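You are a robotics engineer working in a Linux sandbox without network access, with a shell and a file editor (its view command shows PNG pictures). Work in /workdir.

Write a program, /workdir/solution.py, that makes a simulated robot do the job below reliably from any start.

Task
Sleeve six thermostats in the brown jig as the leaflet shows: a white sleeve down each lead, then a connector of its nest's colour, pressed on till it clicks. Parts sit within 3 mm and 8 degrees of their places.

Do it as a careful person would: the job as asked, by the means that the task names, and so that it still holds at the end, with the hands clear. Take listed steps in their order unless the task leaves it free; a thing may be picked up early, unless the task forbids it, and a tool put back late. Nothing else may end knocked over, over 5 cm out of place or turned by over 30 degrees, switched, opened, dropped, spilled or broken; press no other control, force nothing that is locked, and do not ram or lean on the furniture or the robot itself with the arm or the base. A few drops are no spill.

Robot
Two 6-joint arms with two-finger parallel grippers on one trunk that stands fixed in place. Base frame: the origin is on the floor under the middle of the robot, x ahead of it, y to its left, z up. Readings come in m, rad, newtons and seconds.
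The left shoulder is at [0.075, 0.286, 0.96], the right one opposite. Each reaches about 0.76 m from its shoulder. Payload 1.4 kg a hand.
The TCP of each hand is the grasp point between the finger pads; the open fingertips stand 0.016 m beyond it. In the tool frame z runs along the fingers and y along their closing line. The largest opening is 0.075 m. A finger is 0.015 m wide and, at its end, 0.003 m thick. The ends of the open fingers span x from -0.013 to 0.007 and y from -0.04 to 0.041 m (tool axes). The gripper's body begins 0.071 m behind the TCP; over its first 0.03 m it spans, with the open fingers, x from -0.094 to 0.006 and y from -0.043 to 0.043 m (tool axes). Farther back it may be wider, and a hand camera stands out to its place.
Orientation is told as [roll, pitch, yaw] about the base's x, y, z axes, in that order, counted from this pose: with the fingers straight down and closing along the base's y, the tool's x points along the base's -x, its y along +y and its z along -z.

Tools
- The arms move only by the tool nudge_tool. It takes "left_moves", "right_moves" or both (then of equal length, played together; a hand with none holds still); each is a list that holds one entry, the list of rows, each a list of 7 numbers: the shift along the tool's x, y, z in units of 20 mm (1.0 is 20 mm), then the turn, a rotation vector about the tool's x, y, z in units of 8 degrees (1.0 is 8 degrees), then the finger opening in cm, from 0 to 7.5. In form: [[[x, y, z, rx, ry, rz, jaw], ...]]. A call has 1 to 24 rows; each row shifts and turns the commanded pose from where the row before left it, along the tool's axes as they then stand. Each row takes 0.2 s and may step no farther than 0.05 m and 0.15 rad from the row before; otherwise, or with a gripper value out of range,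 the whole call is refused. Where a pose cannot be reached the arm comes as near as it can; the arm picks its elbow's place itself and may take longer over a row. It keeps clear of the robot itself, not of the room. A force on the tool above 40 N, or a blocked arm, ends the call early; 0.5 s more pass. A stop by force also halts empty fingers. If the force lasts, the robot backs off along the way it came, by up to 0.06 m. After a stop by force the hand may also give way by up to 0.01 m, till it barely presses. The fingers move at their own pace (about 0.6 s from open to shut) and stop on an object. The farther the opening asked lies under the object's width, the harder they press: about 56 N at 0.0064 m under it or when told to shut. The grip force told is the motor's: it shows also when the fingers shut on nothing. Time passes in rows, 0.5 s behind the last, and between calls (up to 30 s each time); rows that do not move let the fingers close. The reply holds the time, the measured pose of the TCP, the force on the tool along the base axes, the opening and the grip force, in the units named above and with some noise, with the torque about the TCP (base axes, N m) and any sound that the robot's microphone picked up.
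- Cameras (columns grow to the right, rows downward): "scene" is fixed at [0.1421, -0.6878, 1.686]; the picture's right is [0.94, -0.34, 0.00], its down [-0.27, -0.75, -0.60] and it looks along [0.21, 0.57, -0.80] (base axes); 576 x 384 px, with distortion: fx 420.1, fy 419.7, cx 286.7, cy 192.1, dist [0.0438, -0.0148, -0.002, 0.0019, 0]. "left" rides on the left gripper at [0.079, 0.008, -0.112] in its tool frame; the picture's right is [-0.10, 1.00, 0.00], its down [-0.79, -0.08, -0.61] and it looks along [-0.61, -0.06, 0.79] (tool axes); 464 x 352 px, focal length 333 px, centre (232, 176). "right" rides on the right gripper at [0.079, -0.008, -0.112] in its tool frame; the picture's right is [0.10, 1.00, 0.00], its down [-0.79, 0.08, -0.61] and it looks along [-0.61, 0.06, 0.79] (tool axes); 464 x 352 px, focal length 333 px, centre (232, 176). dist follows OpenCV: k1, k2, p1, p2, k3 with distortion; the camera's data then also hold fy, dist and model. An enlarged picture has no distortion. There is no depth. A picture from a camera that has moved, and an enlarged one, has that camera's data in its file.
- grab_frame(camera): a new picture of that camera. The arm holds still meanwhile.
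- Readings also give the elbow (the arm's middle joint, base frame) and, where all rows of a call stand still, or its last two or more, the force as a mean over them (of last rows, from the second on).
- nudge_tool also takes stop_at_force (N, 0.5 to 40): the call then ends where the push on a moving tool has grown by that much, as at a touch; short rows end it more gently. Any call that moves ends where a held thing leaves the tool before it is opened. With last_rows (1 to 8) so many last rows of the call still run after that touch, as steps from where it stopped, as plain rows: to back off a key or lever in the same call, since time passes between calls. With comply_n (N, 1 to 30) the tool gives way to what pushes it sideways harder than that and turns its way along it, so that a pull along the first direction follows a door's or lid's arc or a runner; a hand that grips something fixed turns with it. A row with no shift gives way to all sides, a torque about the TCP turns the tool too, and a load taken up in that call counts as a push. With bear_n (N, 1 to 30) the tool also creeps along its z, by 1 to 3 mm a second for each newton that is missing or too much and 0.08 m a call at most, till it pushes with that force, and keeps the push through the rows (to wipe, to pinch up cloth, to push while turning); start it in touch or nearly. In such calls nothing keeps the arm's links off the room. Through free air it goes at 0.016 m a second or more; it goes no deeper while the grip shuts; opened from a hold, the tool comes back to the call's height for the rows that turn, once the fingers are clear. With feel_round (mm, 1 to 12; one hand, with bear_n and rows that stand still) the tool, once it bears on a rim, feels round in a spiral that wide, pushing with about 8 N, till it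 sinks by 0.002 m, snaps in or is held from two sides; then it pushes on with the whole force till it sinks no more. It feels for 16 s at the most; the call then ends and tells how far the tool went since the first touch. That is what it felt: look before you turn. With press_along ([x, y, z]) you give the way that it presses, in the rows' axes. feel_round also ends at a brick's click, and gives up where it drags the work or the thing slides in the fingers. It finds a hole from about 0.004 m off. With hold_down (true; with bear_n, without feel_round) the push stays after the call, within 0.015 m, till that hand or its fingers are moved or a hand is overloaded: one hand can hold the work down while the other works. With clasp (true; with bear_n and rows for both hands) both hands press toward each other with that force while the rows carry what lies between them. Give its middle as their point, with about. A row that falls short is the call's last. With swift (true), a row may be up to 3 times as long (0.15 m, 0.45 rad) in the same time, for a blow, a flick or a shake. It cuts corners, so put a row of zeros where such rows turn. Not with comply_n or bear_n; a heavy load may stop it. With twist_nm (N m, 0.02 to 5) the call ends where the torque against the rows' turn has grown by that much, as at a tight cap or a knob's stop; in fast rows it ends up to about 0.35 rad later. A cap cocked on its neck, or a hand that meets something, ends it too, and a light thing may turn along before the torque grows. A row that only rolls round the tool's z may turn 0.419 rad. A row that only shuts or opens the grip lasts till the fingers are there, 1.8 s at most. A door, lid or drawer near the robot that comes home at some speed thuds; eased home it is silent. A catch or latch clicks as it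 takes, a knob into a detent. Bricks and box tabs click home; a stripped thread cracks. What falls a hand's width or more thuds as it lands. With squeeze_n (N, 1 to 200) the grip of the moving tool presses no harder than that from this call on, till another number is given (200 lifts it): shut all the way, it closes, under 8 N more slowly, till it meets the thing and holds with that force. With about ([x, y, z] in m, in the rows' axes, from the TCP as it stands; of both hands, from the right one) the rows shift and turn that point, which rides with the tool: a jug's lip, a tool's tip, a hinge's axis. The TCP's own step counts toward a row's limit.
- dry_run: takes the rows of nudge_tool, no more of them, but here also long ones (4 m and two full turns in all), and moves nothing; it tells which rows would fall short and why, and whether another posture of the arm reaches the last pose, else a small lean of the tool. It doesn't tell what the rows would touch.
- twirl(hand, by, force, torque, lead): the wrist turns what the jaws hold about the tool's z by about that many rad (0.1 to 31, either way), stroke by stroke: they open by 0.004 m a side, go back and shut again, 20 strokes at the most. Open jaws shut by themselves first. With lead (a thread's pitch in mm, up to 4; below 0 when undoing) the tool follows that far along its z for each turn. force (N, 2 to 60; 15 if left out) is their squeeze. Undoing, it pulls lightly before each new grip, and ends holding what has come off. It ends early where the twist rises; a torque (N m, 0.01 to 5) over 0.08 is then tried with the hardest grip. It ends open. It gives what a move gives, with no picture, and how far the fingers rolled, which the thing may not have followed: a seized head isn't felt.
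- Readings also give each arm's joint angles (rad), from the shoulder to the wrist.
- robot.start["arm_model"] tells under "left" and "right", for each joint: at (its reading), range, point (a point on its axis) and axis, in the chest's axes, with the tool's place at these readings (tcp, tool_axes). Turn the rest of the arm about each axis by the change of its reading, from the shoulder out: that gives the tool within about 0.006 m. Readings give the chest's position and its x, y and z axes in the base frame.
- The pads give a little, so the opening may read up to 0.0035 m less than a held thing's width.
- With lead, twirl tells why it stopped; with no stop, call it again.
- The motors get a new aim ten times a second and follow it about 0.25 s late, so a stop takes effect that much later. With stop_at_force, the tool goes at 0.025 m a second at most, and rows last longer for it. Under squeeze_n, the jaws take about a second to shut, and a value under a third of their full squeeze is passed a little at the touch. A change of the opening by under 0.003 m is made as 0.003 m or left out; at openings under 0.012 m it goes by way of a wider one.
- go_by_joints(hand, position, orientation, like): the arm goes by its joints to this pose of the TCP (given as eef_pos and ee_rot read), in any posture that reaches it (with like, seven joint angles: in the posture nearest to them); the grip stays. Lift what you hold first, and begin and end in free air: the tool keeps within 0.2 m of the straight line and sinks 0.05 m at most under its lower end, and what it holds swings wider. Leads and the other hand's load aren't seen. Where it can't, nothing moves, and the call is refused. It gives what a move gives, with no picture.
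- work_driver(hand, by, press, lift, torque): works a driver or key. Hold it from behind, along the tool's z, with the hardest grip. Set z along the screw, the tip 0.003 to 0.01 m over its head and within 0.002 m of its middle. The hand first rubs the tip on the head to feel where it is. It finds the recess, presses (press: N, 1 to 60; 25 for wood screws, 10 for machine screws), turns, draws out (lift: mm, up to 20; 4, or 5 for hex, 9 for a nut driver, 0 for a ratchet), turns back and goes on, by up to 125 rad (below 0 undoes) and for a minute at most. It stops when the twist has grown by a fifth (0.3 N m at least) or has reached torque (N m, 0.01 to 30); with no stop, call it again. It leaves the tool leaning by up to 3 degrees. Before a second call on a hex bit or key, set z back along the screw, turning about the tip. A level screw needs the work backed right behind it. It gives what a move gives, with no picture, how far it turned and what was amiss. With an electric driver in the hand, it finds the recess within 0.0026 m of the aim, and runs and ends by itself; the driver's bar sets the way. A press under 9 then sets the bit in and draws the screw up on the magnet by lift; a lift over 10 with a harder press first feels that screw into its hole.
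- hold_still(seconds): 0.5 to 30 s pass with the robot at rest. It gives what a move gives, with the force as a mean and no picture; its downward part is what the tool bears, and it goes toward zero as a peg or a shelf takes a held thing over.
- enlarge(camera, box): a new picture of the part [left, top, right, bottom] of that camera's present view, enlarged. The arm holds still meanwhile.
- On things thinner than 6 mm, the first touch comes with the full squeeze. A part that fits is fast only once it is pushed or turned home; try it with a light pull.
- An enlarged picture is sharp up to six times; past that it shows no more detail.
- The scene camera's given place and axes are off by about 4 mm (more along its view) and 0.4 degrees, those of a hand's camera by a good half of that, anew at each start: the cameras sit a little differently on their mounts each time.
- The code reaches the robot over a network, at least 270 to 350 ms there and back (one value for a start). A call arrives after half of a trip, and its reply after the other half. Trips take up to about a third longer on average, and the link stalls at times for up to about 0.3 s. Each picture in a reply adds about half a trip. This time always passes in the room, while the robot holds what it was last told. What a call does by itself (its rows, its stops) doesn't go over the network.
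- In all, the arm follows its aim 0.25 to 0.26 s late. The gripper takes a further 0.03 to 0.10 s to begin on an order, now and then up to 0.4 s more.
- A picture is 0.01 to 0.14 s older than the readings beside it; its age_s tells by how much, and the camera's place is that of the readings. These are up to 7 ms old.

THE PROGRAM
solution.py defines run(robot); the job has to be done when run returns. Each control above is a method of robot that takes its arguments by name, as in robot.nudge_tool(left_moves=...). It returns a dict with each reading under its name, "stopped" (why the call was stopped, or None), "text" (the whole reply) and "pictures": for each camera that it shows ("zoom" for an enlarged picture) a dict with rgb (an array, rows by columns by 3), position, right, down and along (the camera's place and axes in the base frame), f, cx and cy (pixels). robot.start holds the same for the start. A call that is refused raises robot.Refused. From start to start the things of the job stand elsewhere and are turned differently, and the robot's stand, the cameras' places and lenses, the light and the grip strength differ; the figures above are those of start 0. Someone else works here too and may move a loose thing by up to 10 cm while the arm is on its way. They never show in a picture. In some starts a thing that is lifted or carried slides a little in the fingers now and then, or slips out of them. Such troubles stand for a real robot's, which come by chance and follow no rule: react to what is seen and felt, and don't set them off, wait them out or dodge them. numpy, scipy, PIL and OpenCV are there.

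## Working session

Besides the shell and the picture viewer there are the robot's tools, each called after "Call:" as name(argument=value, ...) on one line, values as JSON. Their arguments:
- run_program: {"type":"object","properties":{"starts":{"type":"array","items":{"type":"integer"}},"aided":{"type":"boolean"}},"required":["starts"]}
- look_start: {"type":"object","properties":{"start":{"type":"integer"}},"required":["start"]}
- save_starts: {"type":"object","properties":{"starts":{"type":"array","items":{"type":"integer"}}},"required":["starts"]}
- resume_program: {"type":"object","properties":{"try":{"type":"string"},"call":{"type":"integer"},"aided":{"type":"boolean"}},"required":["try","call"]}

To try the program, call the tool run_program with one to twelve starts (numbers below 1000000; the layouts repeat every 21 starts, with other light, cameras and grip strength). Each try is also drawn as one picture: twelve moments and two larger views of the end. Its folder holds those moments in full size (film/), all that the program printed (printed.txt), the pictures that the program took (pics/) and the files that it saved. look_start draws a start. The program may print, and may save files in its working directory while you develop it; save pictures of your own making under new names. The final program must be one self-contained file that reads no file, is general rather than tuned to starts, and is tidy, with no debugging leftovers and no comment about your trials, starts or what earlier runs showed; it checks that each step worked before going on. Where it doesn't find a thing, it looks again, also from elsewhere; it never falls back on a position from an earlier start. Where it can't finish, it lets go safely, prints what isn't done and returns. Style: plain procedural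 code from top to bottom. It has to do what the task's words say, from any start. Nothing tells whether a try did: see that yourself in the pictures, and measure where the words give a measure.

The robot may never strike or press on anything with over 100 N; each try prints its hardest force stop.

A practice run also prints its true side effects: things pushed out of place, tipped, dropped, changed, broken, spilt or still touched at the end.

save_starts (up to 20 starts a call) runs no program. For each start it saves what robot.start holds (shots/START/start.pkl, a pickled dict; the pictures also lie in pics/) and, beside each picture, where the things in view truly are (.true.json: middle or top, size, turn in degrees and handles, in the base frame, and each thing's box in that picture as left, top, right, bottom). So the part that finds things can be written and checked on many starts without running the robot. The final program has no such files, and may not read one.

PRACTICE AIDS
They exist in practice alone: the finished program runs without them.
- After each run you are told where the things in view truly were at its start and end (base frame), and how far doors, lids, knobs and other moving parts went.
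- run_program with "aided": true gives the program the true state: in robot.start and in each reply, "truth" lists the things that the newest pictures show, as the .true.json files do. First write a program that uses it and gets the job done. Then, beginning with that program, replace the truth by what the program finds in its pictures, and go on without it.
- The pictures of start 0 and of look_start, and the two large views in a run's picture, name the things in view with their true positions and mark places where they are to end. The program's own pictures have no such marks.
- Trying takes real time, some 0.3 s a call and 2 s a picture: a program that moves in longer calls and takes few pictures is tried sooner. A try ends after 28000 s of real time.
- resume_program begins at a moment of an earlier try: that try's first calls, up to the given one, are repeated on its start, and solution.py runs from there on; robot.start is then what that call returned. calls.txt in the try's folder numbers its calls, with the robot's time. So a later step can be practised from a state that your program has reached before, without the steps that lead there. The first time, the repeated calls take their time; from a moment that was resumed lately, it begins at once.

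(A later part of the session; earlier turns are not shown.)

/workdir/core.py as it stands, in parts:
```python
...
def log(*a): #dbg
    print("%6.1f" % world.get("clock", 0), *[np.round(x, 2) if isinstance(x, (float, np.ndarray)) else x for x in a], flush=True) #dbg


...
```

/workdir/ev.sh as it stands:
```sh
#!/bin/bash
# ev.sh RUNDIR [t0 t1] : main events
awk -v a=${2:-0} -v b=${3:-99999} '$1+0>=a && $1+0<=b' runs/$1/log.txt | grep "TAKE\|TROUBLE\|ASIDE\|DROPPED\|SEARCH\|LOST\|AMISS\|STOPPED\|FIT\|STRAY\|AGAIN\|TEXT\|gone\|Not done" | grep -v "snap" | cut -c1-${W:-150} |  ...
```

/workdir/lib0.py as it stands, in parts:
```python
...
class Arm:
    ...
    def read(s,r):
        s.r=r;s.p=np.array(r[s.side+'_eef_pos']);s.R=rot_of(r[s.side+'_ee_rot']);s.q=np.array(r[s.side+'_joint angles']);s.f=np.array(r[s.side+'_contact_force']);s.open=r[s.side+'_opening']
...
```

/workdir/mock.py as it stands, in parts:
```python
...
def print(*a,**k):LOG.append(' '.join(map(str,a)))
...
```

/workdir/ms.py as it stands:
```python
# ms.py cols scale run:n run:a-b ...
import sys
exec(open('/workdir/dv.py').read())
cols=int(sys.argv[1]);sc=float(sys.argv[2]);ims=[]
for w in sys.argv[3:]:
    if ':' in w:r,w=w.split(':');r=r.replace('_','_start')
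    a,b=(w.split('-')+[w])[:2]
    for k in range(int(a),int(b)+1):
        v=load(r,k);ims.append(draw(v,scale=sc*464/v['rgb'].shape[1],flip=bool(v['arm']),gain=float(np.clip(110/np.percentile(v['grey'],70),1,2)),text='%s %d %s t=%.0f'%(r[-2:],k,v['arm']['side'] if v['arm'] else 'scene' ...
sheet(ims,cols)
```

View /workdir/pics/a.png

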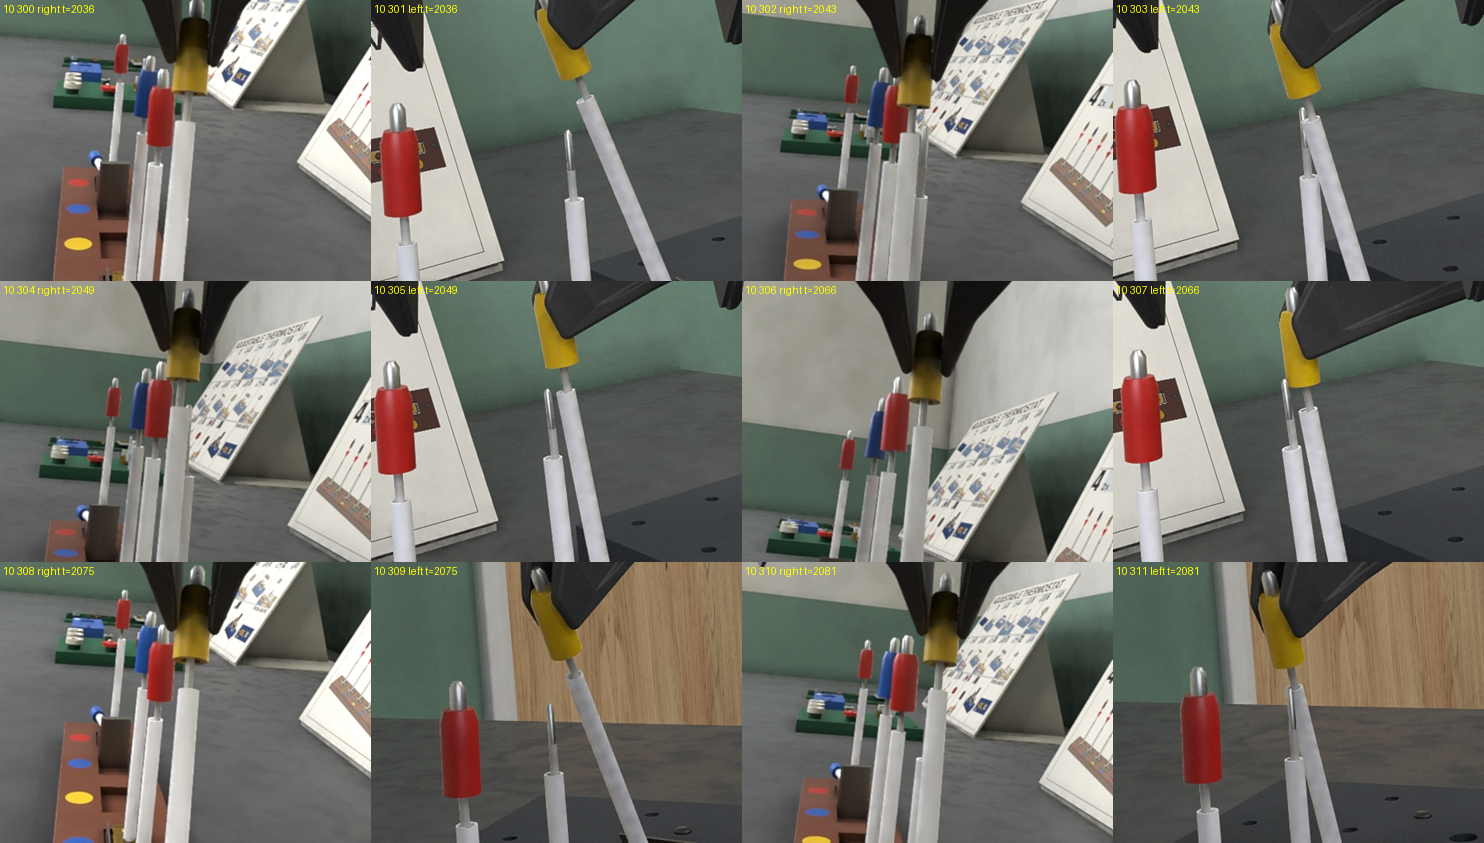

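```bash
cd /workdir; awk '$1+0>=1420 && $1+0<=1989' runs/045_start3010/log.txt | grep -v "sleeved\|  end \|lower\|lead \|over \|foot " | cut -c1-140 | head -120
```

```text
1421.3   press 210 4.0 [ 0.53 -0.83 -3.21] [-0.07  0.02  0.  ] 0.83 [ 1.5 -0.8  1. ] 8.51
1423.8   press 211 8.0 [ 0.11  1.08 -4.42] [ 0.01 -0.    0.  ] 0.83 [-0.2 -2.7  7.4] 17.82
1426.4   press 212 12.0 [ 0.41  0.74 -5.84] [ 0.14 -0.04  0.  ] 0.82 [ 1.6  0.9 10.6] 27.92
1429.0   press 213 16.0 [ 1.1   0.64 -7.2 ] [-0.14  0.04  0.  ] 0.83 [-1.1 -0.8 15.9] 38.72
1429.0    TEXT nudge_tool ['heard: snap']
1431.7   press 214 20.0 [  0.39  -0.71 -11.52] [ 1.04 -0.32  0.  ] 0.84 [-0.6  0.3 17.6] 45.74
1441.1   unloaded early 2.4
1451.5   verify connector 216 [-0.18 -0.33  0.35] 0.0 0.89 True
1451.5 VERIFIED connector 2 [np.True_]
1456.6   either [218] connector [0.97 0.93] [1.12 0.94]
1456.6 examined connector red [ 374.76 -147.59  744.5 ] 89.44 0.0 0.97
1456.6 TAKE connector red right cost 0.0 pitch -15.0 grip [-13.01   0.    18.86] 20.0
1473.5   either [219] connector [0.95 0.92] [1.1  0.92]
1473.5   line up 219 [-1.38 -1.09 -0.27] 0.95
1483.1   touch [ 0.08 -0.79  3.57]
1486.8 shut connector 7.8
1489.3   held 220 [-0.55 -0.14 -0.02] 0.94
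1489.3 FIT connector 0 0.0 74.77
1527.0 on lead? [ 1.02 -0.64 -2.88]
1530.2   press 227 7.0 [-0.21  0.38 -4.7 ] [-0.68  0.02  0.  ] 0.92 [ 1.3 -0.7  6.7] 15.55
1532.8   press 228 11.0 [ 0.26  1.25 -5.83] [-1.11  0.03  0.  ] 0.91 [-0.4  0.  10. ] 27.13
1535.5   press 229 15.0 [ 0.33  0.89 -8.86] [-1.12  0.03  0.  ] 0.91 [-0.4  0.  11.9] 36.47
1535.5    TEXT nudge_tool ['heard: snap']
1538.1   press 230 19.0 [  1.76   0.1  -11.83] [ 0.21 -0.01  0.  ] 0.91 [-1.  -1.  19.1] 46.76
1547.5   unloaded early 2.72
1555.9   verify connector 232 [-0.19 -0.79  0.59] 0.0 0.95 True
1555.9 VERIFIED connector 0 [np.True_]
1561.5   either [234] connector [0.94 0.92] [1.09 0.92]
1561.5 examined connector blue [ 278.81 -241.81  744.5 ] 89.6 0.0 0.94
1561.5 TAKE connector blue right cost 0.02 pitch -15.0 grip [-13.01   0.    18.86] 20.0
1572.2   either [235] connector [0.95 0.92] [1.1  0.92]
1572.2   line up 235 [-1.4   0.71  0.21] 0.95
1580.6   touch [ 0.09 -0.73  3.32]
1585.6 shut connector 7.8
1588.1   held 236 [-0.34 -0.33 -0.07] 0.94
1588.1 FIT connector 1 0.04 75.18
1620.2 on lead? [ 1.7  -0.95 -3.03]
1623.5   press 243 7.0 [-0.21 -0.04 -4.79] [-0.05  0.    0.  ] 0.91 [2.8 0.8 2.6] 14.99
1626.1   press 244 11.0 [ 0.18  0.61 -5.89] [-0.57  0.01  0.  ] 0.91 [ 1.5 -0.9 10.2] 26.28
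1628.8   press 245 15.0 [ 0.88 -0.37 -7.84] [-0.53  0.01  0.  ] 0.91 [-2.  -0.6 16.2] 36.96
1628.8    TEXT nudge_tool ['heard: snap']
1631.4   press 246 19.0 [  0.6   -0.97 -12.69] [ 0.94 -0.02  0.  ] 0.91 [-0.1  0.4 16.3] 44.94
1642.0   unloaded early 2.34
1651.7   verify connector 248 [-0.11 -0.46  0.24] 0.0 0.9 True
1651.7 VERIFIED connector 1 [np.True_]
1657.9   either [250] connector [0.94 0.9 ] [1.09 0.9 ]
1657.9 examined connector red [ 458.95 -418.13  744.5 ] 27.74 0.0 0.94
1657.9 TAKE connector red right cost 2.74 pitch -15.0 grip [-14.72   3.13  18.86] 20.0
1665.6   either [251] connector [0.97 0.93] [1.12 0.93]
1665.6   line up 251 [-0.4  -0.83 -0.1 ] 0.97
1675.2   touch [-0.58  0.05  2.32]
1677.7 shut connector 7.8
1680.1   held 252 [-0.6   0.08 -0.23] 0.97
1680.1 FIT connector 4 1.41 74.28
1715.8 on lead? [ 0.94 -1.63 -3.57]
1718.8   press 259 7.0 [-0.23  0.65 -3.77] [-0.25  0.07  0.  ] 0.85 [-0.2  1.6  3.3] 14.88
1721.2   press 260 11.0 [-0.19  0.96 -5.24] [-0.87  0.26  0.  ] 0.86 [-0.3  1.  11. ] 22.94
1723.7   press 261 15.0 [ 1.5  -0.67 -6.59] [-0.78  0.23  0.  ] 0.85 [-0.5 -1.6 13.3] 32.44
1723.7    TEXT nudge_tool ['heard: snap']
1726.1   press 262 19.0 [  0.75   0.37 -11.46] [-1.08  0.32  0.  ] 0.85 [ 0.6  1.7 14.9] 39.0
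1735.5   unloaded early 2.75
1745.1   verify connector 264 [0.4  0.25 0.16] 0.0 0.9 True
1745.1 VERIFIED connector 4 [np.True_]
1758.3   either [266] connector [0.72 0.72] [0.72 0.8 ]
1758.3 examined connector blue [ 184.84 -577.67  744.5 ] -43.1 -0.0 0.72
1770.8   either [270] connector [0.91 0.94] [0.91 1.09]
1770.8 examined connector blue [ 187.03 -575.05  744.5 ] -43.84 -0.0 0.94
1770.8 TAKE connector blue right cost 3.88 pitch -10.0 grip [12.8   4.26 13.  ] 37.0
1781.3   either [273] connector [0.77 0.76] [0.88 0.76]
1781.3   line up 273 [ 0.49 -1.45  0.28] 0.77
1788.2   touch [0.76 0.8  3.57]
1793.3 shut connector 25.7
1795.7   held 274 [ 0.79  0.21 -0.31] 0.98
1795.7 ASIDE connector [ 258.34 -111.1   747.5 ]
1842.8   either [276] connector [0.91 0.92] [0.91 1.05]
1842.8 examined connector yellow [ 146.28 -539.35  744.5 ] -55.65 -0.0 0.92
1842.8 TAKE connector yellow right cost 4.14 pitch -37.5 grip [14.07  2.99 23.41] 14.0
1855.2 off goal right [ 0.65 -2.35 -3.95] [-1.04 -0.29  0.23]
1855.2   either [279] connector [0.99 0.95] [1.06 0.96]
1855.2   line up 279 [0.33 0.64 0.1 ] 0.99
1863.9   touch [-1.31 -2.61 13.75]
1863.9 TROUBLE: the fingers came down on top of the connector
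1877.2   either [281] connector [0.93 0.9 ] [1.08 0.9 ]
1877.2 examined connector blue [ 265.67 -105.6   744.5 ] 29.17 0.0 0.93
1877.2 TAKE connector blue right cost 0.44 pitch -30.0 grip [-12.86   0.    22.  ] 20.0
1887.9   either [282] connector [0.93 0.92] [1.08 0.92]
1887.9   line up 282 [0.07 0.1  0.01] 0.93
1896.5   touch [ 0.02 -0.11  4.38]
1901.5 shut connector 7.8
1903.9   held 283 [1.12 1.21 0.04] 0.98
1903.9 FIT connector 3 0.05 60.57
1946.3 on lead? [ 1.47  2.35 -2.87]
1949.3   press 290 7.0 [ 0.06  0.29 -3.6 ] [0.59 0.47 0.  ] 0.85 [-1.7  2.5  6. ] 13.14
1951.8   press 291 11.0 [ 1.23 -0.81 -5.59] [0.61 0.49 0.  ] 0.83 [ 2.1 -2.1  8.5] 21.1
1954.2   press 292 15.0 [ 1.06 -0.18 -7.06] [0.19 0.15 0.  ] 0.83 [-1.   0.1 16.2] 30.4
1954.2    TEXT nudge_tool ['heard: snap']
1956.6   press 293 19.0 [  0.89  -0.   -11.83] [0.48 0.38 0.  ] 0.82 [-0.2 -2.  16.6] 37.1
1964.7   unloaded early 3.25
1974.4   verify connector 295 [-0.03  0.02  0.72] 0.0 0.91 True
1974.4 VERIFIED connector 3 [np.True_]
```

```bash
cd /workdir; python3 ms.py 4 0.8 045_3010:216 232 248 253 254 258 262 263 264 265 267 275 280 284 294 296
```

```text
(no output)
```

View /workdir/pics/a.png

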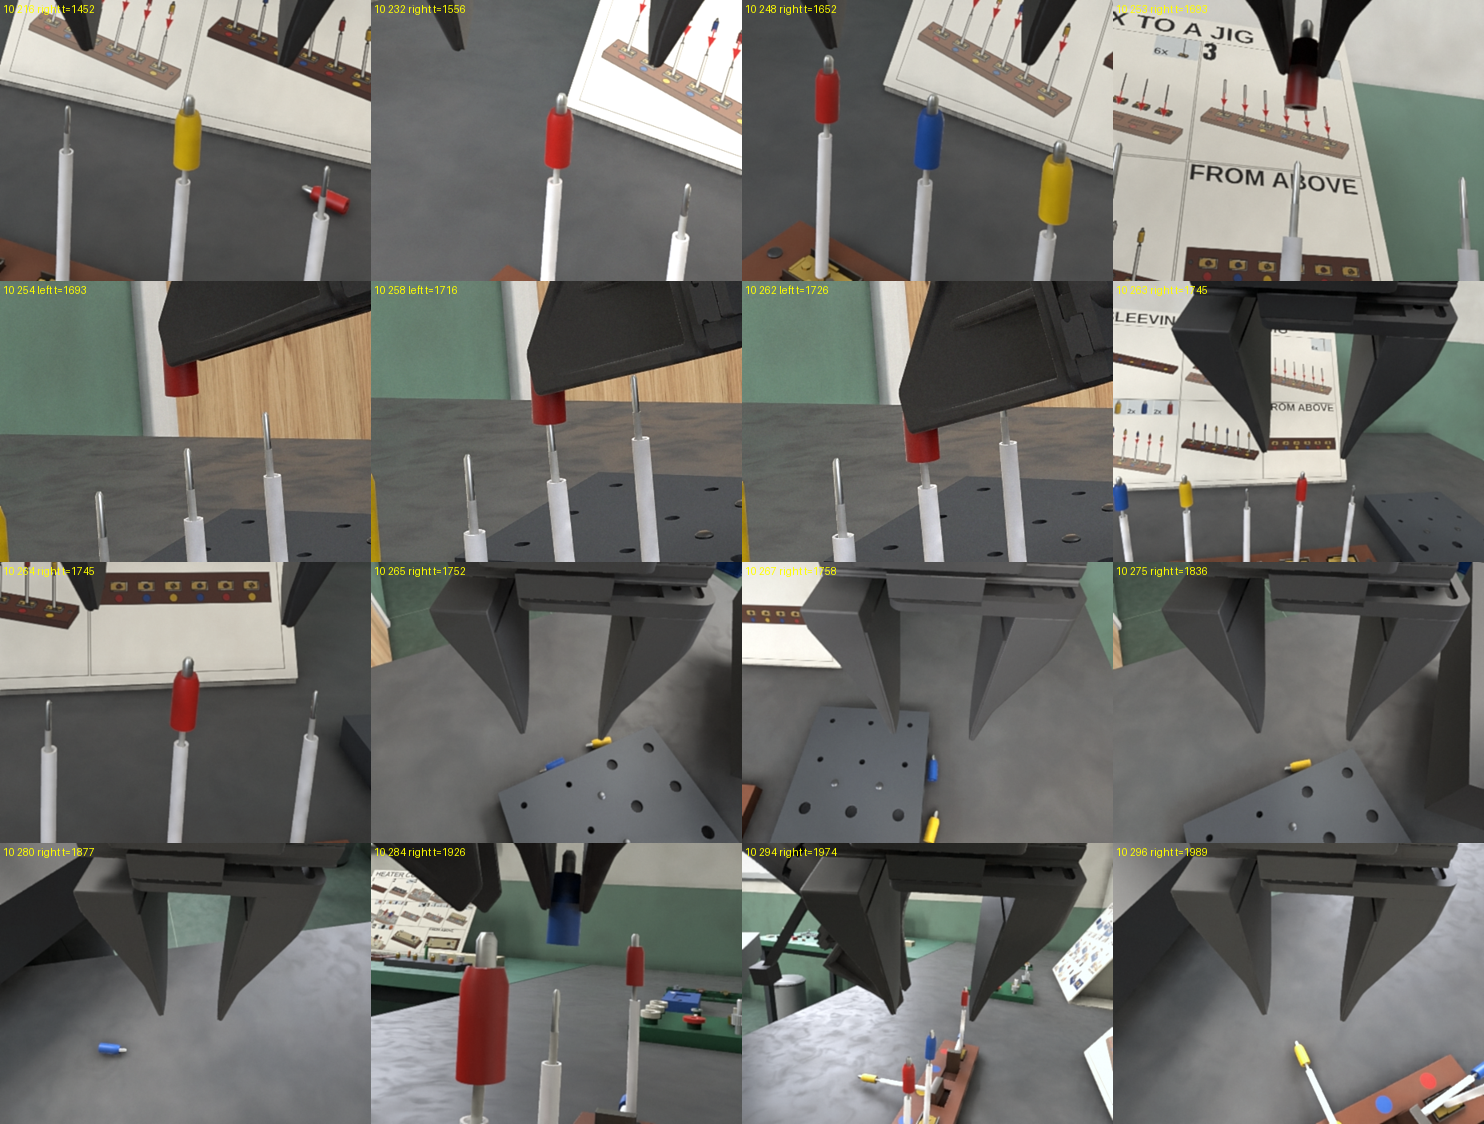

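```bash
cd /workdir; ls runs/045_start3010/film; awk 'NR>3' runs/045_start3010/calls.txt | awk '{t=$0} 1' | sed -n 1050,1056p | cut -c1-250; ls *.py | tr '\n' ' '; python3 ms.py 3 1.05 045_3010:284 285 287 289 294 296
```

```text
00_0s.png
01_82s.png
02_230s.png
03_441s.png
04_747s.png
05_1024s.png
06_1556s.png
07_2126s.png
08_2613s.png
09_3053s.png
10_3756s.png
11_4197s.png
1053 1817.2 s nudge_tool
1054 1818.5 s nudge_tool
1055 1819.7 s nudge_tool
1056 1821.0 s nudge_tool
1057 1822.2 s nudge_tool
1058 1823.5 s nudge_tool
1059 1824.8 s nudge_tool
a1.py a2.py a3.py a4.py a5.py a6.py b1.py b2.py base.py build.py c1.py c2.py c3.py c4.py c5.py c6.py c7.py c8.py cam.py core.py dv.py e1.py e2.py e3.py e4.py e5.py e50.py e6.py e7.py e8.py e9.py ed.py gh.py gh2.py kin.py lib0.py mk_layouts.py mock.py mock_extra.py mont.py ms.py p1.py p2.py p3.py sh.py solution.py solution_dev040.py solution_dev045.py t1.py t10.py t11.py t12.py t13.py t2.py t20.py t21.py t22.py t23.py t24.py t25.py t26.py t27.py t28.py t29.py t3.py t30.py t31.py t32.py t33.py t34.py t4.py t40.py t41.py t5.py t6.py t7.py t8.py t9.py tr.py x0.py x1.py x5.py x6.py x7.py 
```

View /workdir/pics/a.png

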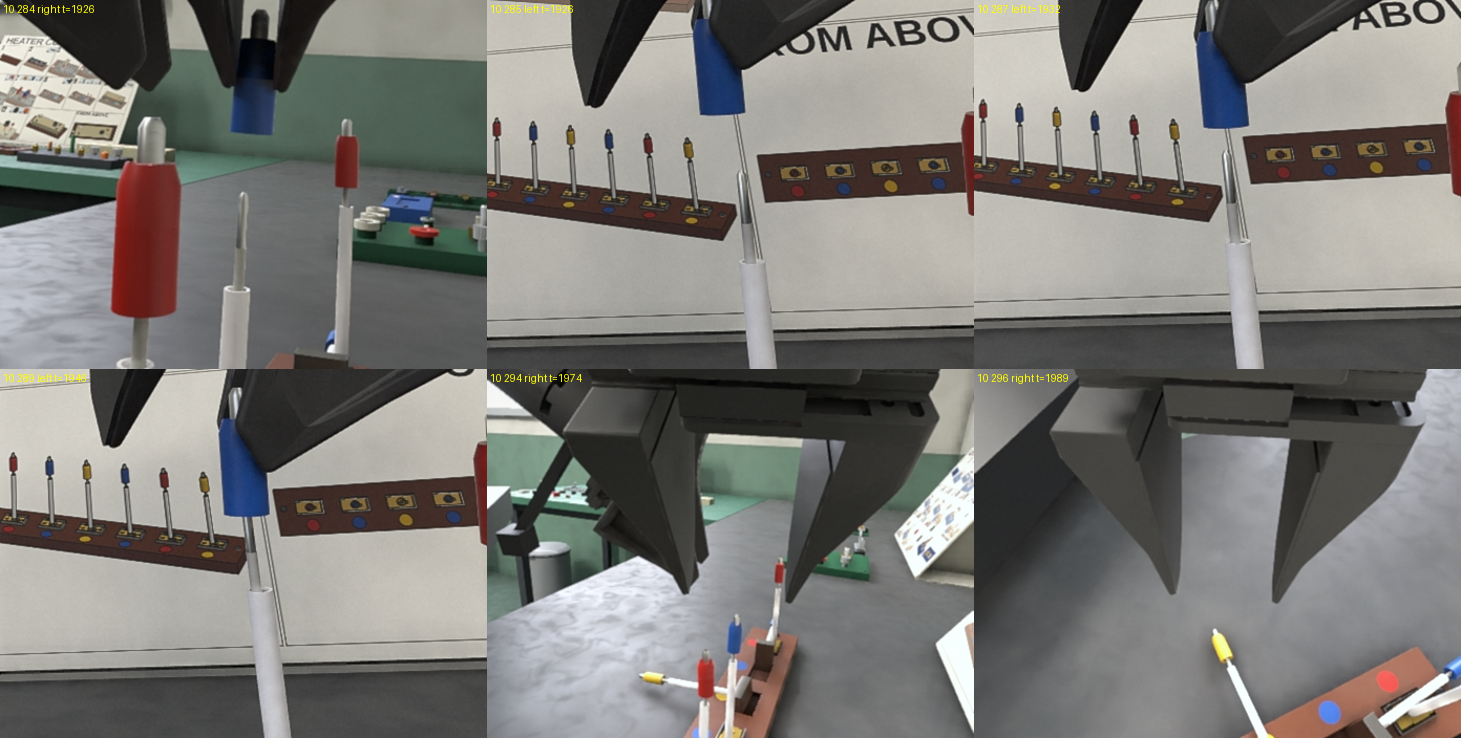

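```bash
cd /workdir; ls -la --time-style=full-iso runs/045_start3010/ | grep -v "v[0-9]*.pkl" | cut -c24-120; ls -la --time-style=full-iso runs/045_start3007/log.txt; awk '$2>1740 && $2<1930 {d=$2-p; p=$2; if (d>2.2 || $4!="nudge_tool") printf "%s:%s:%s(%.1f) ", $1,$2,substr($4,1,4),d}' runs/045_start3010/calls.txt; cat x7.py | head -30
```

```text
ent   20480 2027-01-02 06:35:02.064185899 +0000 .
ent    4096 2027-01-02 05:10:47.496001158 +0000 ..
ent   57755 1970-01-01 00:00:00.000000000 +0000 calls.txt
ent   93693 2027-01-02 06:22:00.696157340 +0000 connector.pkl
ent   96250 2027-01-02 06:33:28.096182464 +0000 end.pkl
ent    4096 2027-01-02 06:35:01.860185891 +0000 film
ent 1418454 1970-01-01 00:00:00.000000000 +0000 film.png
ent   90359 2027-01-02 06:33:28.080182464 +0000 log.txt
ent   65536 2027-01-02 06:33:23.827546546 +0000 pics
ent      87 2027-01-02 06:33:28.092182464 +0000 printed.txt
ent   94086 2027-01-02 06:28:05.087090885 +0000 sleeve.pkl
ent  158482 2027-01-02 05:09:59.137435119 +0000 solution.py
ent 1648287 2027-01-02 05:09:59.922764332 +0000 start.pkl
ent   89967 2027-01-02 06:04:20.164900587 +0000 thermostat.pkl
-rw-r--r-- 1 agent agent 41601 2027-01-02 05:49:15.168085502 +0000 runs/045_start3007/log.txt
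1017:1741.8:nudg(1741.8) 1018:1745.1:nudg(3.3) 1019:1745.5:grab(0.4) 1020:1746.1:enla(0.6) 1021:1751.9:nudg(5.8) 1022:1752.2:grab(0.3) 1023:1752.9:enla(0.7) 1024:1758.3:nudg(5.4) 1025:1758.6:grab(0.3) 1026:1759.2:enla(0.6) 1027:1765.5:nudg(6.3) 1028:1765.8:grab(0.3) 1029:1766.5:enla(0.7) 1030:1770.8:nudg(4.3) 1031:1771.2:grab(0.4) 1032:1771.9:enla(0.7) 1033:1778.2:nudg(6.3) 1034:1781.3:nudg(3.1) 1035:1781.6:enla(0.3) 1045:1795.7:nudg(2.4) 1046:1796.1:enla(0.4) 1047:1802.8:nudg(6.7) 1049:1810.1:nudg(5.7) 1052:1815.9:nudg(3.0) 1062:1830.4:nudg(2.7) 1063:1836.0:nudg(5.6) 1064:1836.3:grab(0.3) 1065:1837.0:enla(0.7) 1066:1842.8:nudg(5.8) 1067:1843.2:grab(0.4) 1068:1843.9:enla(0.7) 1069:1848.5:nudg(4.6) 1070:1851.4:nudg(2.9) 1074:1855.5:enla(0.3) 1081:1870.2:nudg(6.3) 1082:1873.1:nudg(2.9) 1083:1875.6:nudg(2.5) 1085:1877.6:grab(0.4) 1086:1878.2:enla(0.6) 1087:1885.1:nudg(6.9) 1088:1887.9:nudg(2.8) 1089:1888.3:enla(0.4) 1100:1903.9:nudg(2.4) 1101:1904.3:enla(0.4) 1102:1911.0:nudg(6.7) 1104:1919.2:nudg(6.1) 1105:1923.0:nudg(3.8) 1108:1926.5:enla(0.4) 1109:1927.0:enla(0.5) def run(robot):
    restore(robot,'/workdir/runs/038_start1024/sleeve.pkl','/workdir/runs/038_start1024/start.pkl')
    for q in arms.values():q['hemmed_in']=0;q['aim']=q['reading']
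    def job():
        for _ in range(3):attempt(fit_next,'sleeve')
        while world['doubted']:
            n=world['doubted'].pop()
            attempt(verify,n)
    guarded(robot,job)
```

```bash
cd /workdir; ./ev.sh 045_start3022 0 2400 | grep -v "^ *[0-9.]* FIT" | cut -c1-120 | head -60; echo; grep -E "TAKE|FIT|ASIDE|VERIFIED|AMISS|LOST|SEARCH|STRAY|TROUBLE|STOPPED|thud" runs/045_start3014/log.txt | cut -c1-130 | awk '$1>700' | head -70
```

```text
  89.4 TAKE connector yellow right cost 0.3 pitch -7.5 grip [11.98  0.02 13.74] 20.0
 117.8 ASIDE connector [ 316.17 -164.95  747.5 ]
 154.0 TAKE connector blue right cost 1.28 pitch -0.0 grip [-16.24  -0.    15.76] 20.0
 180.1 ASIDE connector [271.44 -74.85 747.5 ]
 212.2 TAKE connector red right cost 0.86 pitch 15.0 grip [-13.27   0.    18.86] 20.0
 238.5 ASIDE connector [ 386.31 -120.16  747.5 ]
 272.3 TAKE connector blue left cost 1.51 pitch 30.0 grip [-13.36   0.    22.  ] 20.0
 300.9 ASIDE connector [567.25 192.94 747.5 ]
 331.8 TAKE connector red right cost 0.26 pitch -15.0 grip [13.01 -0.   12.14] 20.0
 356.6 ASIDE connector [276.71  33.81 747.5 ]
 397.4 TAKE thermostat yellow left cost 0.08 pitch 25.0 grip [ 0.  0. 35.] 22.4
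 477.2 TAKE thermostat yellow left cost 0.08 pitch 25.0 grip [ 0.  0. 35.] 22.4
 572.8 TAKE thermostat yellow left cost 0.08 pitch 25.0 grip [ 0.  0. 35.] 22.4
 681.5 TAKE thermostat yellow left cost 0.08 pitch 25.0 grip [ 0.  0. 35.] 22.4
 755.2 TAKE thermostat yellow left cost 0.27 pitch 32.5 grip [ 0.  0. 35.] 22.4
 855.0 TAKE thermostat yellow left cost 0.91 pitch 40.0 grip [ 0.  0. 35.] 22.4
 876.6 ASIDE thermostat [382.12 158.5  740.  ]
 915.4 TAKE thermostat yellow right cost 0.14 pitch 25.0 grip [ 0.  0. 35.] 22.4
 994.5 TAKE sleeve None right cost 0.41 pitch 25.0 grip [ 0.  0. 55.] 25.0
1073.8 TAKE sleeve None right cost 0.41 pitch 25.0 grip [ 0.  0. 55.] 25.0
1151.6 TAKE sleeve None right cost 0.41 pitch 25.0 grip [ 0.  0. 55.] 25.0
1231.9 TAKE sleeve None right cost 0.53 pitch 25.0 grip [ 0.  0. 55.] 25.0
1319.4 TAKE sleeve None right cost 1.26 pitch 32.5 grip [ 0.  0. 55.] 25.0
1419.4 TAKE sleeve None right cost 2.61 pitch 40.0 grip [ 0.  0. 46.] 25.0
1519.1 TAKE connector blue left cost 0.04 pitch -15.0 grip [-13.01  -0.    18.86] 20.0
1613.0 TAKE connector red right cost 0.0 pitch -15.0 grip [-13.01  -0.    18.86] 20.0
1704.1 gone connector red [640.55 -89.78 750.  ]
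1704.1 gone connector red [674.93 -86.6  744.5 ]
1709.8 gone connector blue [637.53 148.33 750.  ]
1709.8 gone connector blue [676.06 179.25 744.5 ]
1709.8 TROUBLE: a connector is no longer where it was
1714.7 TAKE connector yellow right cost 0.0 pitch -15.0 grip [-13.01   0.    18.86] 20.0
1822.0 TAKE connector blue right cost 0.0 pitch -15.0 grip [-13.01  -0.    18.86] 20.0
1925.4 gone connector blue [638.35 -37.59 750.  ]

 758.7 VERIFIED thermostat 1 [np.True_]
 767.8 TAKE sleeve None right cost 0.41 pitch 25.0 grip [ 0.  0. 55.] 25.0
 788.2 FIT sleeve 0 0.33 24.82
 840.9 VERIFIED sleeve 0 [np.True_]
 846.5 TAKE sleeve None right cost 0.41 pitch 25.0 grip [ 0.  0. 55.] 25.0
 867.4 FIT sleeve 1 0.35 25.06
 927.5 VERIFIED sleeve 1 [np.True_]
 933.0 TAKE sleeve None right cost 0.41 pitch 25.0 grip [ 0.  0. 55.] 25.0
 953.5 FIT sleeve 2 0.36 25.11
1008.6 VERIFIED sleeve 2 [np.True_]
1013.9 TAKE sleeve None right cost 0.41 pitch 25.0 grip [ 0.  0. 55.] 25.0
1033.5 FIT sleeve 5 0.34 25.02
1093.5 VERIFIED sleeve 5 [np.True_]
1098.0 TAKE sleeve None right cost 0.41 pitch 25.0 grip [ 0.  0. 55.] 25.0
1118.3 FIT sleeve 3 0.35 25.22
1189.4 VERIFIED sleeve 3 [np.True_]
1195.4 TAKE sleeve None right cost 0.41 pitch 25.0 grip [ 0.  0. 55.] 25.0
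1217.5 FIT sleeve 4 0.36 25.06
1273.4 VERIFIED sleeve 4 [np.True_]
1287.8 TAKE connector blue right cost 0.15 pitch -22.5 grip [-13.08   0.    20.47] 20.0
1318.4 FIT connector 1 0.01 67.48
1383.5 VERIFIED connector 1 [np.True_]
1391.8 TAKE connector yellow right cost 0.36 pitch -30.0 grip [-12.86   0.    22.  ] 20.0
1424.1 FIT connector 2 0.02 60.2
1474.5 VERIFIED connector 2 [np.True_]
1482.9 TAKE connector blue right cost 1.65 pitch -15.0 grip [13.01  0.   18.86] 20.0
1505.7 FIT connector 3 1.3 74.85
1572.8 VERIFIED connector 3 [np.True_]
1587.5 TAKE connector red right cost 0.34 pitch -0.0 grip [-12.    0.   15.5] 20.0
1615.3 ASIDE connector [ 337.89 -506.27  747.5 ]
1655.1 TAKE connector yellow right cost 2.61 pitch -15.0 grip [-13.01  -0.    18.86] 20.0
1680.3 FIT connector 5 2.59 74.93
1746.6 VERIFIED connector 5 [np.True_]
1761.2 TAKE connector red right cost 0.39 pitch -15.0 grip [-13.01  -0.    12.14] 20.0
1778.9 TROUBLE: the fingers came down on top of the connector
1787.6 TAKE connector red right cost 0.0 pitch -15.0 grip [13.01 -0.   18.86] 20.0
1817.2 FIT connector 0 0.0 74.91
1887.1 VERIFIED connector 0 [np.True_]
1904.8 TAKE connector red right cost 2.72 pitch -37.5 grip [-12.35  -0.     7.59] 20.0
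1924.8 TROUBLE: the fingers came down on top of the connector
1937.0 TAKE connector red right cost 2.97 pitch -0.0 grip [-12.  -0.  13.] 37.0
1965.2 ASIDE connector [ 276.16 -156.04  747.5 ]
2004.5 TAKE connector red right cost 0.72 pitch -30.0 grip [-12.86   0.    22.  ] 20.0
2032.9 FIT connector 4 0.16 59.9
2068.2 TROUBLE in fit: the connector did not go onto the lead
2071.2 FIT connector 4 1.16 59.9
2102.5 TROUBLE in fit: the connector did not go onto the lead
2105.3 FIT connector 4 2.16 59.9
2139.6 TROUBLE in fit: the cameras do not agree on where the connector is
2141.1 FIT connector 4 3.16 59.9
2164.8 TROUBLE in fit: the connector did not go onto the lead
2167.8 TROUBLE: the connector could not be fitted
2167.8 ASIDE connector [ 251.27 -131.44  747.5 ]
2207.0 AMISS sleeve 4 [None, None, None]
2207.0 SEARCH sleeve
2296.9 TROUBLE: no free way for the right arm
2296.9 TROUBLE: no free way for the right arm
2296.9 TROUBLE: no free way for the right arm
2296.9 TROUBLE: the right hand cannot look there
2296.9 TROUBLE: no free way for the right arm
2296.9 TROUBLE: no free way for the right arm
2296.9 TROUBLE: no free way for the right arm
2296.9 TROUBLE: the right hand cannot look there
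2296.9 TROUBLE: no free way for the right arm
2296.9 TROUBLE: no free way for the right arm
2296.9 TROUBLE: no free way for the right arm
2296.9 TROUBLE: the right hand cannot look there
2384.7 SEARCH sleeve
2446.5 STRAY [ 218.48 -161.89  745.    235.99 -137.23  745.  ] None
2479.9 TROUBLE: no free way for the right arm
```

```bash
cd /workdir; grep -E "TAKE|FIT|ASIDE|VERIFIED|AMISS|LOST|SEARCH|STRAY|TROUBLE|STOPPED|thud" runs/045_start3022/log.txt | cut -c1-130 | awk '$1>1400' | head -50; echo; awk '$1+0>=2032 && $1+0<=2210' runs/045_start3014/log.txt | grep -v "sleeved\|  end " | cut -c1-110 | head -70
```

```text
1413.2 VERIFIED sleeve 1 [np.True_]
1419.4 TAKE sleeve None right cost 2.61 pitch 40.0 grip [ 0.  0. 46.] 25.0
1439.3 FIT sleeve 0 0.5 40.42
1511.8 VERIFIED sleeve 0 [np.True_]
1519.1 TAKE connector blue left cost 0.04 pitch -15.0 grip [-13.01  -0.    18.86] 20.0
1544.1 FIT connector 1 0.0 74.96
1604.0 VERIFIED connector 1 [np.True_]
1613.0 TAKE connector red right cost 0.0 pitch -15.0 grip [-13.01  -0.    18.86] 20.0
1636.1 FIT connector 4 0.0 74.92
1704.1 VERIFIED connector 4 [np.False_, np.True_]
1709.8 TROUBLE: a connector is no longer where it was
1714.7 TAKE connector yellow right cost 0.0 pitch -15.0 grip [-13.01   0.    18.86] 20.0
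1734.8 FIT connector 2 0.0 74.7
1812.3 VERIFIED connector 2 [np.True_]
1822.0 TAKE connector blue right cost 0.0 pitch -15.0 grip [-13.01  -0.    18.86] 20.0
1857.3 FIT connector 3 0.0 75.05
1925.4 VERIFIED connector 3 [np.False_, np.True_]
1930.0 TROUBLE: a connector is no longer where it was
1934.1 TROUBLE: a connector is no longer where it was
1937.7 TROUBLE: a connector does not show where it should
1946.2 TAKE connector red left cost 0.0 pitch -15.0 grip [13.01 -0.   18.86] 20.0
1978.5 FIT connector 0 0.0 75.4
1998.1 TROUBLE in fit: the lead does not show
2000.2 FIT connector 0 1.0 75.4
2021.2 TROUBLE in fit: the connector did not go onto the lead
2024.0 FIT connector 0 2.0 75.4
2031.4 TROUBLE in fit: the lead does not show
2033.6 FIT connector 0 3.0 75.4
2070.7 TROUBLE in fit: the cameras do not agree on where the connector is
2072.2 TROUBLE: the connector could not be fitted
2072.2 ASIDE connector [408.59 198.39 747.5 ]
2118.5 AMISS sleeve 0 [None, None, None]
2118.5 SEARCH sleeve
2169.9 STRAY [485.98 108.72 759.   530.81  56.49 745.  ] None
2182.8 STRAY [536.92  47.49 745.   554.11  18.46 745.  ] None
2204.3 STRAY [490.73 102.46 759.   560.24   9.7  745.  ] None
2221.4 STRAY [478.44  90.42 759.   503.85 109.66 759.  ] None
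2305.2 SEARCH sleeve
2351.4 STRAY [486.09 108.62 759.   530.91  56.38 745.  ] None
2364.3 STRAY [536.93  47.5  745.   554.13  18.47 745.  ] None
2381.9 STRAY [492.22  98.93 759.   558.79  10.77 745.  ] None
2408.4 STRAY [478.5   89.83 759.   504.17 109.5  759.  ] None
2493.2 SEARCH sleeve
2539.1 STRAY [486.13 108.55 759.   530.96  56.32 745.  ] ('thermostat', array([488., 100., 764., 538.,  33., 756.]))
2553.6 STRAY [536.93  47.5  745.   554.13  18.47 745.  ] None
2579.8 STRAY [490.85 103.75 759.   558.28  13.44 745.  ] None
2593.0 STRAY [480.59  92.51 759.   506.02 115.1  759.  ] None
2692.2 TAKE connector yellow right cost 0.83 pitch 15.0 grip [-13.27  -0.    18.86] 20.0
2718.7 ASIDE connector [ 386.17 -165.16  747.5 ]
2747.7 TAKE connector yellow right cost 0.0 pitch -15.0 grip [-13.01  -0.    18.86] 20.0

2032.9   held 295 [-0.02  0.08  0.01] 0.98
2032.9 FIT connector 4 0.16 59.9
2053.8     lead 297 -1.89 0.72
2053.8     lead 296 0.6 0.81
2053.8   over 296 part -0.76 -3.38 0.0 0.85
2053.8   over 297 part 0.28 -2.43 0.14 0.84
2053.8   foot [ 1.47 -2.28 10.85] [-0.34  0.58]
2056.5     lead 298 0.64 0.72
2056.5   over 298 part -0.3 -0.21 0.0 0.8
2056.5   over 299 part 0.33 0.43 -0.43 0.88
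2056.5   foot [0.33 0.28 4.04] [-0.07  0.05]
2059.1    lower [-0.18 -0.01  2.94] 0.45 [-0.2  0.3  1. ]
2060.3    lower [ 0.47 -0.73  1.86] 0.85 [ 0.3 -1.7  0.9]
2061.8    lower [0.04 0.02 0.17] 0.65 [-1.  -0.4  1.7]
2063.1    lower [ 0.37 -0.55 -1.22] 0.75 [-0.8 -0.3  2.2]
2064.3    lower [ 0.32  0.12 -2.4 ] 1.05 [-2.   0.1  3.1]
2065.7    lower [ 1.5   1.   -2.87] 1.95 [ 0.1 -0.7  3.4]
2067.0    lower [ 2.39  0.71 -3.04] 3.15 [ 0.7 -0.2  3.8]
2068.2    lower [ 2.84  0.68 -3.73] 3.85 [1.1 2.5 4. ]
2068.2     lead 300 -0.47 0.7
2068.2   over 300 part 1.14 -0.1 0.0 0.77
2068.2   over 301 part 0.91 0.77 0.27 0.89
2068.2   foot [ 3.44  2.42 -3.24] [-1.58 -0.51]
2068.2 on lead? [ 3.44  2.42 -3.24]
2068.2 TROUBLE in fit: the connector did not go onto the lead
2071.2 FIT connector 4 1.16 59.9
2076.3     lead 303 -1.98 0.88
2076.3     lead 302 -0.95 0.92
2076.3   over 302 part 0.63 -5.51 0.0 0.82
2076.3   over 303 part 0.89 -5.53 0.04 0.89
2076.3   foot [0.58 1.45 7.  ] [0.13 0.15]
2082.8     lead 304 -2.15 0.56
2082.8   over 304 part 1.24 -0.59 0.0 0.84
2082.8   over 305 part -0.28 0.49 0.1 0.88
2082.8   foot [-0.07  1.88  3.32] [ 0.38 -0.25]
2086.6     lead 306 -3.06 0.9
2086.6   over 306 part 1.1 3.06 0.0 0.85
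2086.6   over 307 part 0.01 0.61 0.21 0.86
2086.6   foot [1.07 1.53 6.07] [ 0.35 -0.05]
2093.0     lead 308 -3.74 0.87
2093.0   over 308 part 0.09 2.64 0.0 0.84
2093.0   over 309 part -0.01 -1.23 0.25 0.87
2093.0   foot [-0.21  0.62  5.33] [ 0.43 -0.11]
2097.1    lower [ 0.42 -0.22  2.68] 0.06 [0.1 1.1 2.1]
2098.3    lower [ 1.57 -1.49  2.29] 1.16 [-0.7 -0.1  3. ]
2099.6    lower [2.14 1.27 2.11] 2.26 [ 0.1 -1.6  2.6]
2100.9    lower [2.43 2.21 1.79] 3.26 [0.1 0.8 4.4]
2102.5    lower [2.67 1.77 1.36] 4.16 [1.3 3.7 4. ]
2102.5     lead 310 -4.01 0.58
2102.5   over 310 part 0.62 -3.83 0.0 0.79
2102.5   over 311 part 0.36 -1.57 0.4 0.89
2102.5   foot [ 3.45  2.98 -1.23] [-1.33 -1.09]
2102.5 on lead? [ 3.45  2.98 -1.23]
2102.5 TROUBLE in fit: the connector did not go onto the lead
2105.3 FIT connector 4 2.16 59.9
2111.6     lead 313 -3.03 0.66
2111.6     lead 312 3.15 0.91
2111.6   over 312 part -3.43 -1.96 0.0 0.82
2111.6   over 313 part 4.07 -1.17 1.82 0.83
2111.6   foot [ 1.98 -2.64 11.11] [0.85 0.6 ]
2115.5     lead 314 1.08 0.56
2115.5   over 314 part 2.0 -4.32 0.0 0.84
2115.5   over 315 part 0.02 -0.02 0.76 0.83
2115.5   foot [-0.42  2.38  1.51] [0.52 0.22]
2121.8     lead 316 -0.9 0.74
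2121.8   over 316 part 1.9 2.42 0.0 0.8
2121.8   over 317 part 0.05 3.19 0.84 0.82
2121.8   foot [-0.56  1.73  7.46] [-0.08  0.47]
2128.3     lead 318 -2.26 0.81
2128.3   over 318 part 1.47 -5.09 0.0 0.84
```

```bash
cd /workdir; python3 ms.py 4 0.8 045_3014:296-311
```

```text
(no output)
```

View /workdir/pics/a.png

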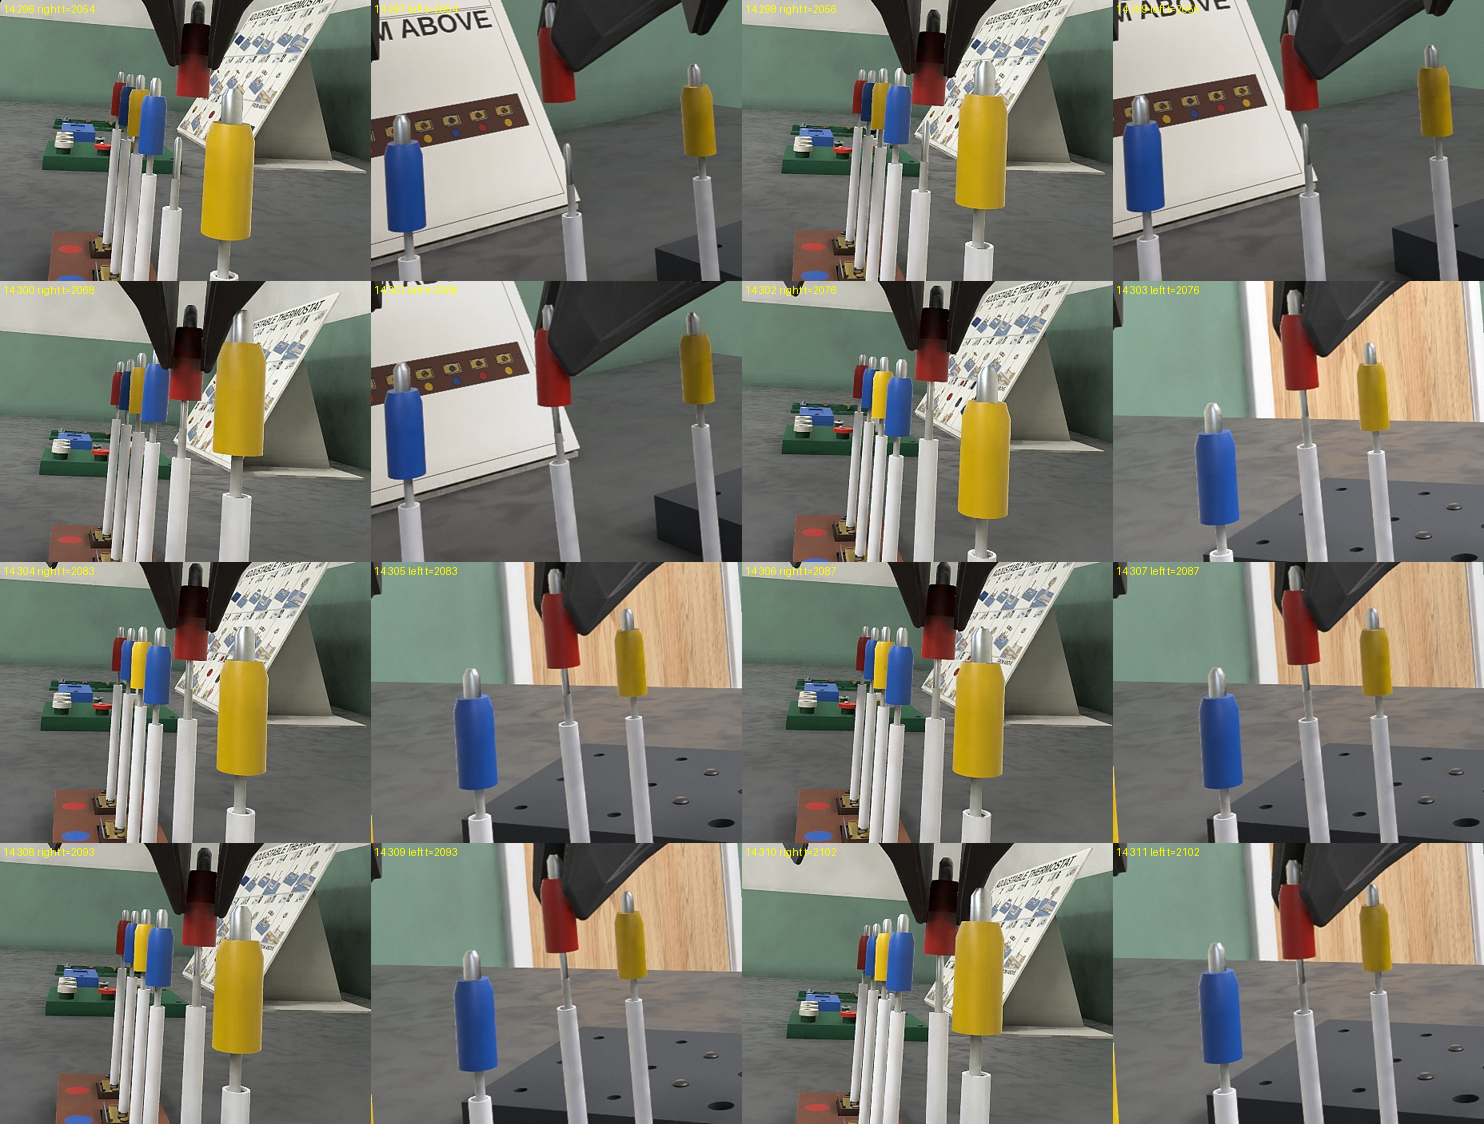

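```bash
cd /workdir; cat > t42.py <<'EOF'
import glob,re
for r in sorted(glob.glob('runs/03[68]_*')+glob.glob('runs/04[05]_*')):
    try:L=open(r+'/log.txt').read().splitlines()
    except: continue
    kind=None;seq=[];last=''
    for l in L:
        if 'TAKE' in l:
            if any('!' in s for s in seq) and kind=='connector':print(r[5:],t0,' | '.join(seq)[:260])
            seq=[];kind=l.split()[2];t0=l.split()[0]
        if 'on lead?' in l:seq.append(re.sub(r'\s+',' ',l.split('?')[1]))
        if 'TROUBLE in fit' in l:seq.append('!'+l.split(':')[1][5:32])
        if 'VERIFIED' in l or 'AMISS' in l:seq.append(l.split()[1][:3])
EOF
python3 t42.py; awk '$1+0>=1925 && $1+0<=2022' runs/045_start3022/log.txt | grep -v "sleeved\|  end \|lower" | cut -c1-130 | head -40
```

```text
038_start1014 2401.2 !cameras do not agree on whe | !lead does not show | !lead does not show | !lead does not show | VER
038_start1019 1892.2 !end of the connector does n |  [ 0.75 -4.04 -1.63] | !connector did not go onto t |  [ 0.61 -3.21 -0.53] | !connector did not go onto t |  [ 0.36 -2.7 0.31] | !connector did not go onto t
045_start3005 1786.7 !rt slipped out of the right
045_start3010 1989.1  [ 0.53 1.55 -0.85] | !connector did not go onto t | !cameras do not agree on whe | !end of the connector does n | !cameras do not agree on whe | VER
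045_start3010 2216.2 !cameras do not agree on whe | !cameras do not agree on whe | !lead does not show | !lead does not show | AMI
045_start3010 3309.3  [-0.45 3. -3.19] | !connector is on the lead's  |  [-0.35 1.31 -4.9 ] | !connector is on the lead's  | !end of the connector does n |  [ 0.45 0.72 -1.04] | !connector is on the lead's  | AMI
045_start3010 3724.4  [ 2.02 -0.27 6.01] | !connector did not go onto t |  [2.39 0.25 8.14] | !connector did not go onto t |  [ 1.96 -0.28 2.75] | !connector did not go onto t | !cameras do not agree on whe | AMI
045_start3014 2004.5  [ 3.44 2.42 -3.24] | !connector did not go onto t |  [ 3.45 2.98 -1.23] | !connector did not go onto t | !cameras do not agree on whe |  [1.89 1.04 1.96] | !connector did not go onto t | AMI | VER | VER | VER | VER | AMI | VER
045_start3022 1946.2 !lead does not show |  [ 5.62 4.3 -5.18] | !connector did not go onto t | !lead does not show | !cameras do not agree on whe | AMI
1925.4 gone connector blue [638.35 -37.59 750.  ]
1925.4   verify connector 277 [ 0.93 -0.88 -2.05] 0.0 0.97 True
1925.4 VERIFIED connector 3 [np.False_, np.True_]
1930.0 gone connector red [ 640.73 -119.1   750.  ]
1930.0 gone connector red [ 682.15 -121.8   744.5 ]
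1930.0 gone connector blue [638.8  119.45 750.  ]
1930.0 gone connector blue [675.37 141.52 744.5 ]
1930.0 TROUBLE: a connector is no longer where it was
1934.1 gone connector yellow [641.46  45.05 750.  ]
1934.1 TROUBLE: a connector is no longer where it was
1937.7 TROUBLE: a connector does not show where it should
1946.2   either [283] connector [0.93 0.97] [0.93 1.12]
1946.2 examined connector red [278.14  20.93 744.5 ] -86.42 -0.0 0.97
1946.2 TAKE connector red left cost 0.0 pitch -15.0 grip [13.01 -0.   18.86] 20.0
1961.9   either [284] connector [0.97 0.93] [1.12 0.93]
1961.9   line up 284 [-2.47  0.29 -0.01] 0.97
1971.0   touch [0.08 0.61 2.84]
1976.0 shut connector 7.8
1978.5   held 285 [-0.63 -0.36  0.09] 0.88
1978.5 FIT connector 0 0.0 75.4
1998.1     lead 287 -5.31 0.31
1998.1 TROUBLE in fit: the lead does not show
2000.2 FIT connector 0 1.0 75.4
2006.7     lead 289 -5.94 0.84
2006.7     lead 288 -0.38 0.67
2006.7   over 288 part 0.5 -1.72 0.0 0.79
2006.7   over 289 part -0.74 -1.47 2.47 0.83
2006.7   foot [ 1.38  0.51 12.6 ] [-0.74  1.74]
2010.3     lead 290 -0.66 0.7
2010.3   over 290 part 0.2 0.52 0.0 0.81
2010.3   over 291 part -0.12 0.87 -0.06 0.84
2010.3   foot [ 0.16 -0.37  5.07] [-0.05  0.22]
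2021.2     lead 292 -5.94 0.7
2021.2   over 292 part 4.9 -3.07 0.0 0.73
2021.2   over 293 part 0.33 -0.06 -0.69 0.82
2021.2   foot [ 5.62  4.3  -5.18] [-0.26  0.14]
2021.2 on lead? [ 5.62  4.3  -5.18]
2021.2 TROUBLE in fit: the connector did not go onto the lead
```

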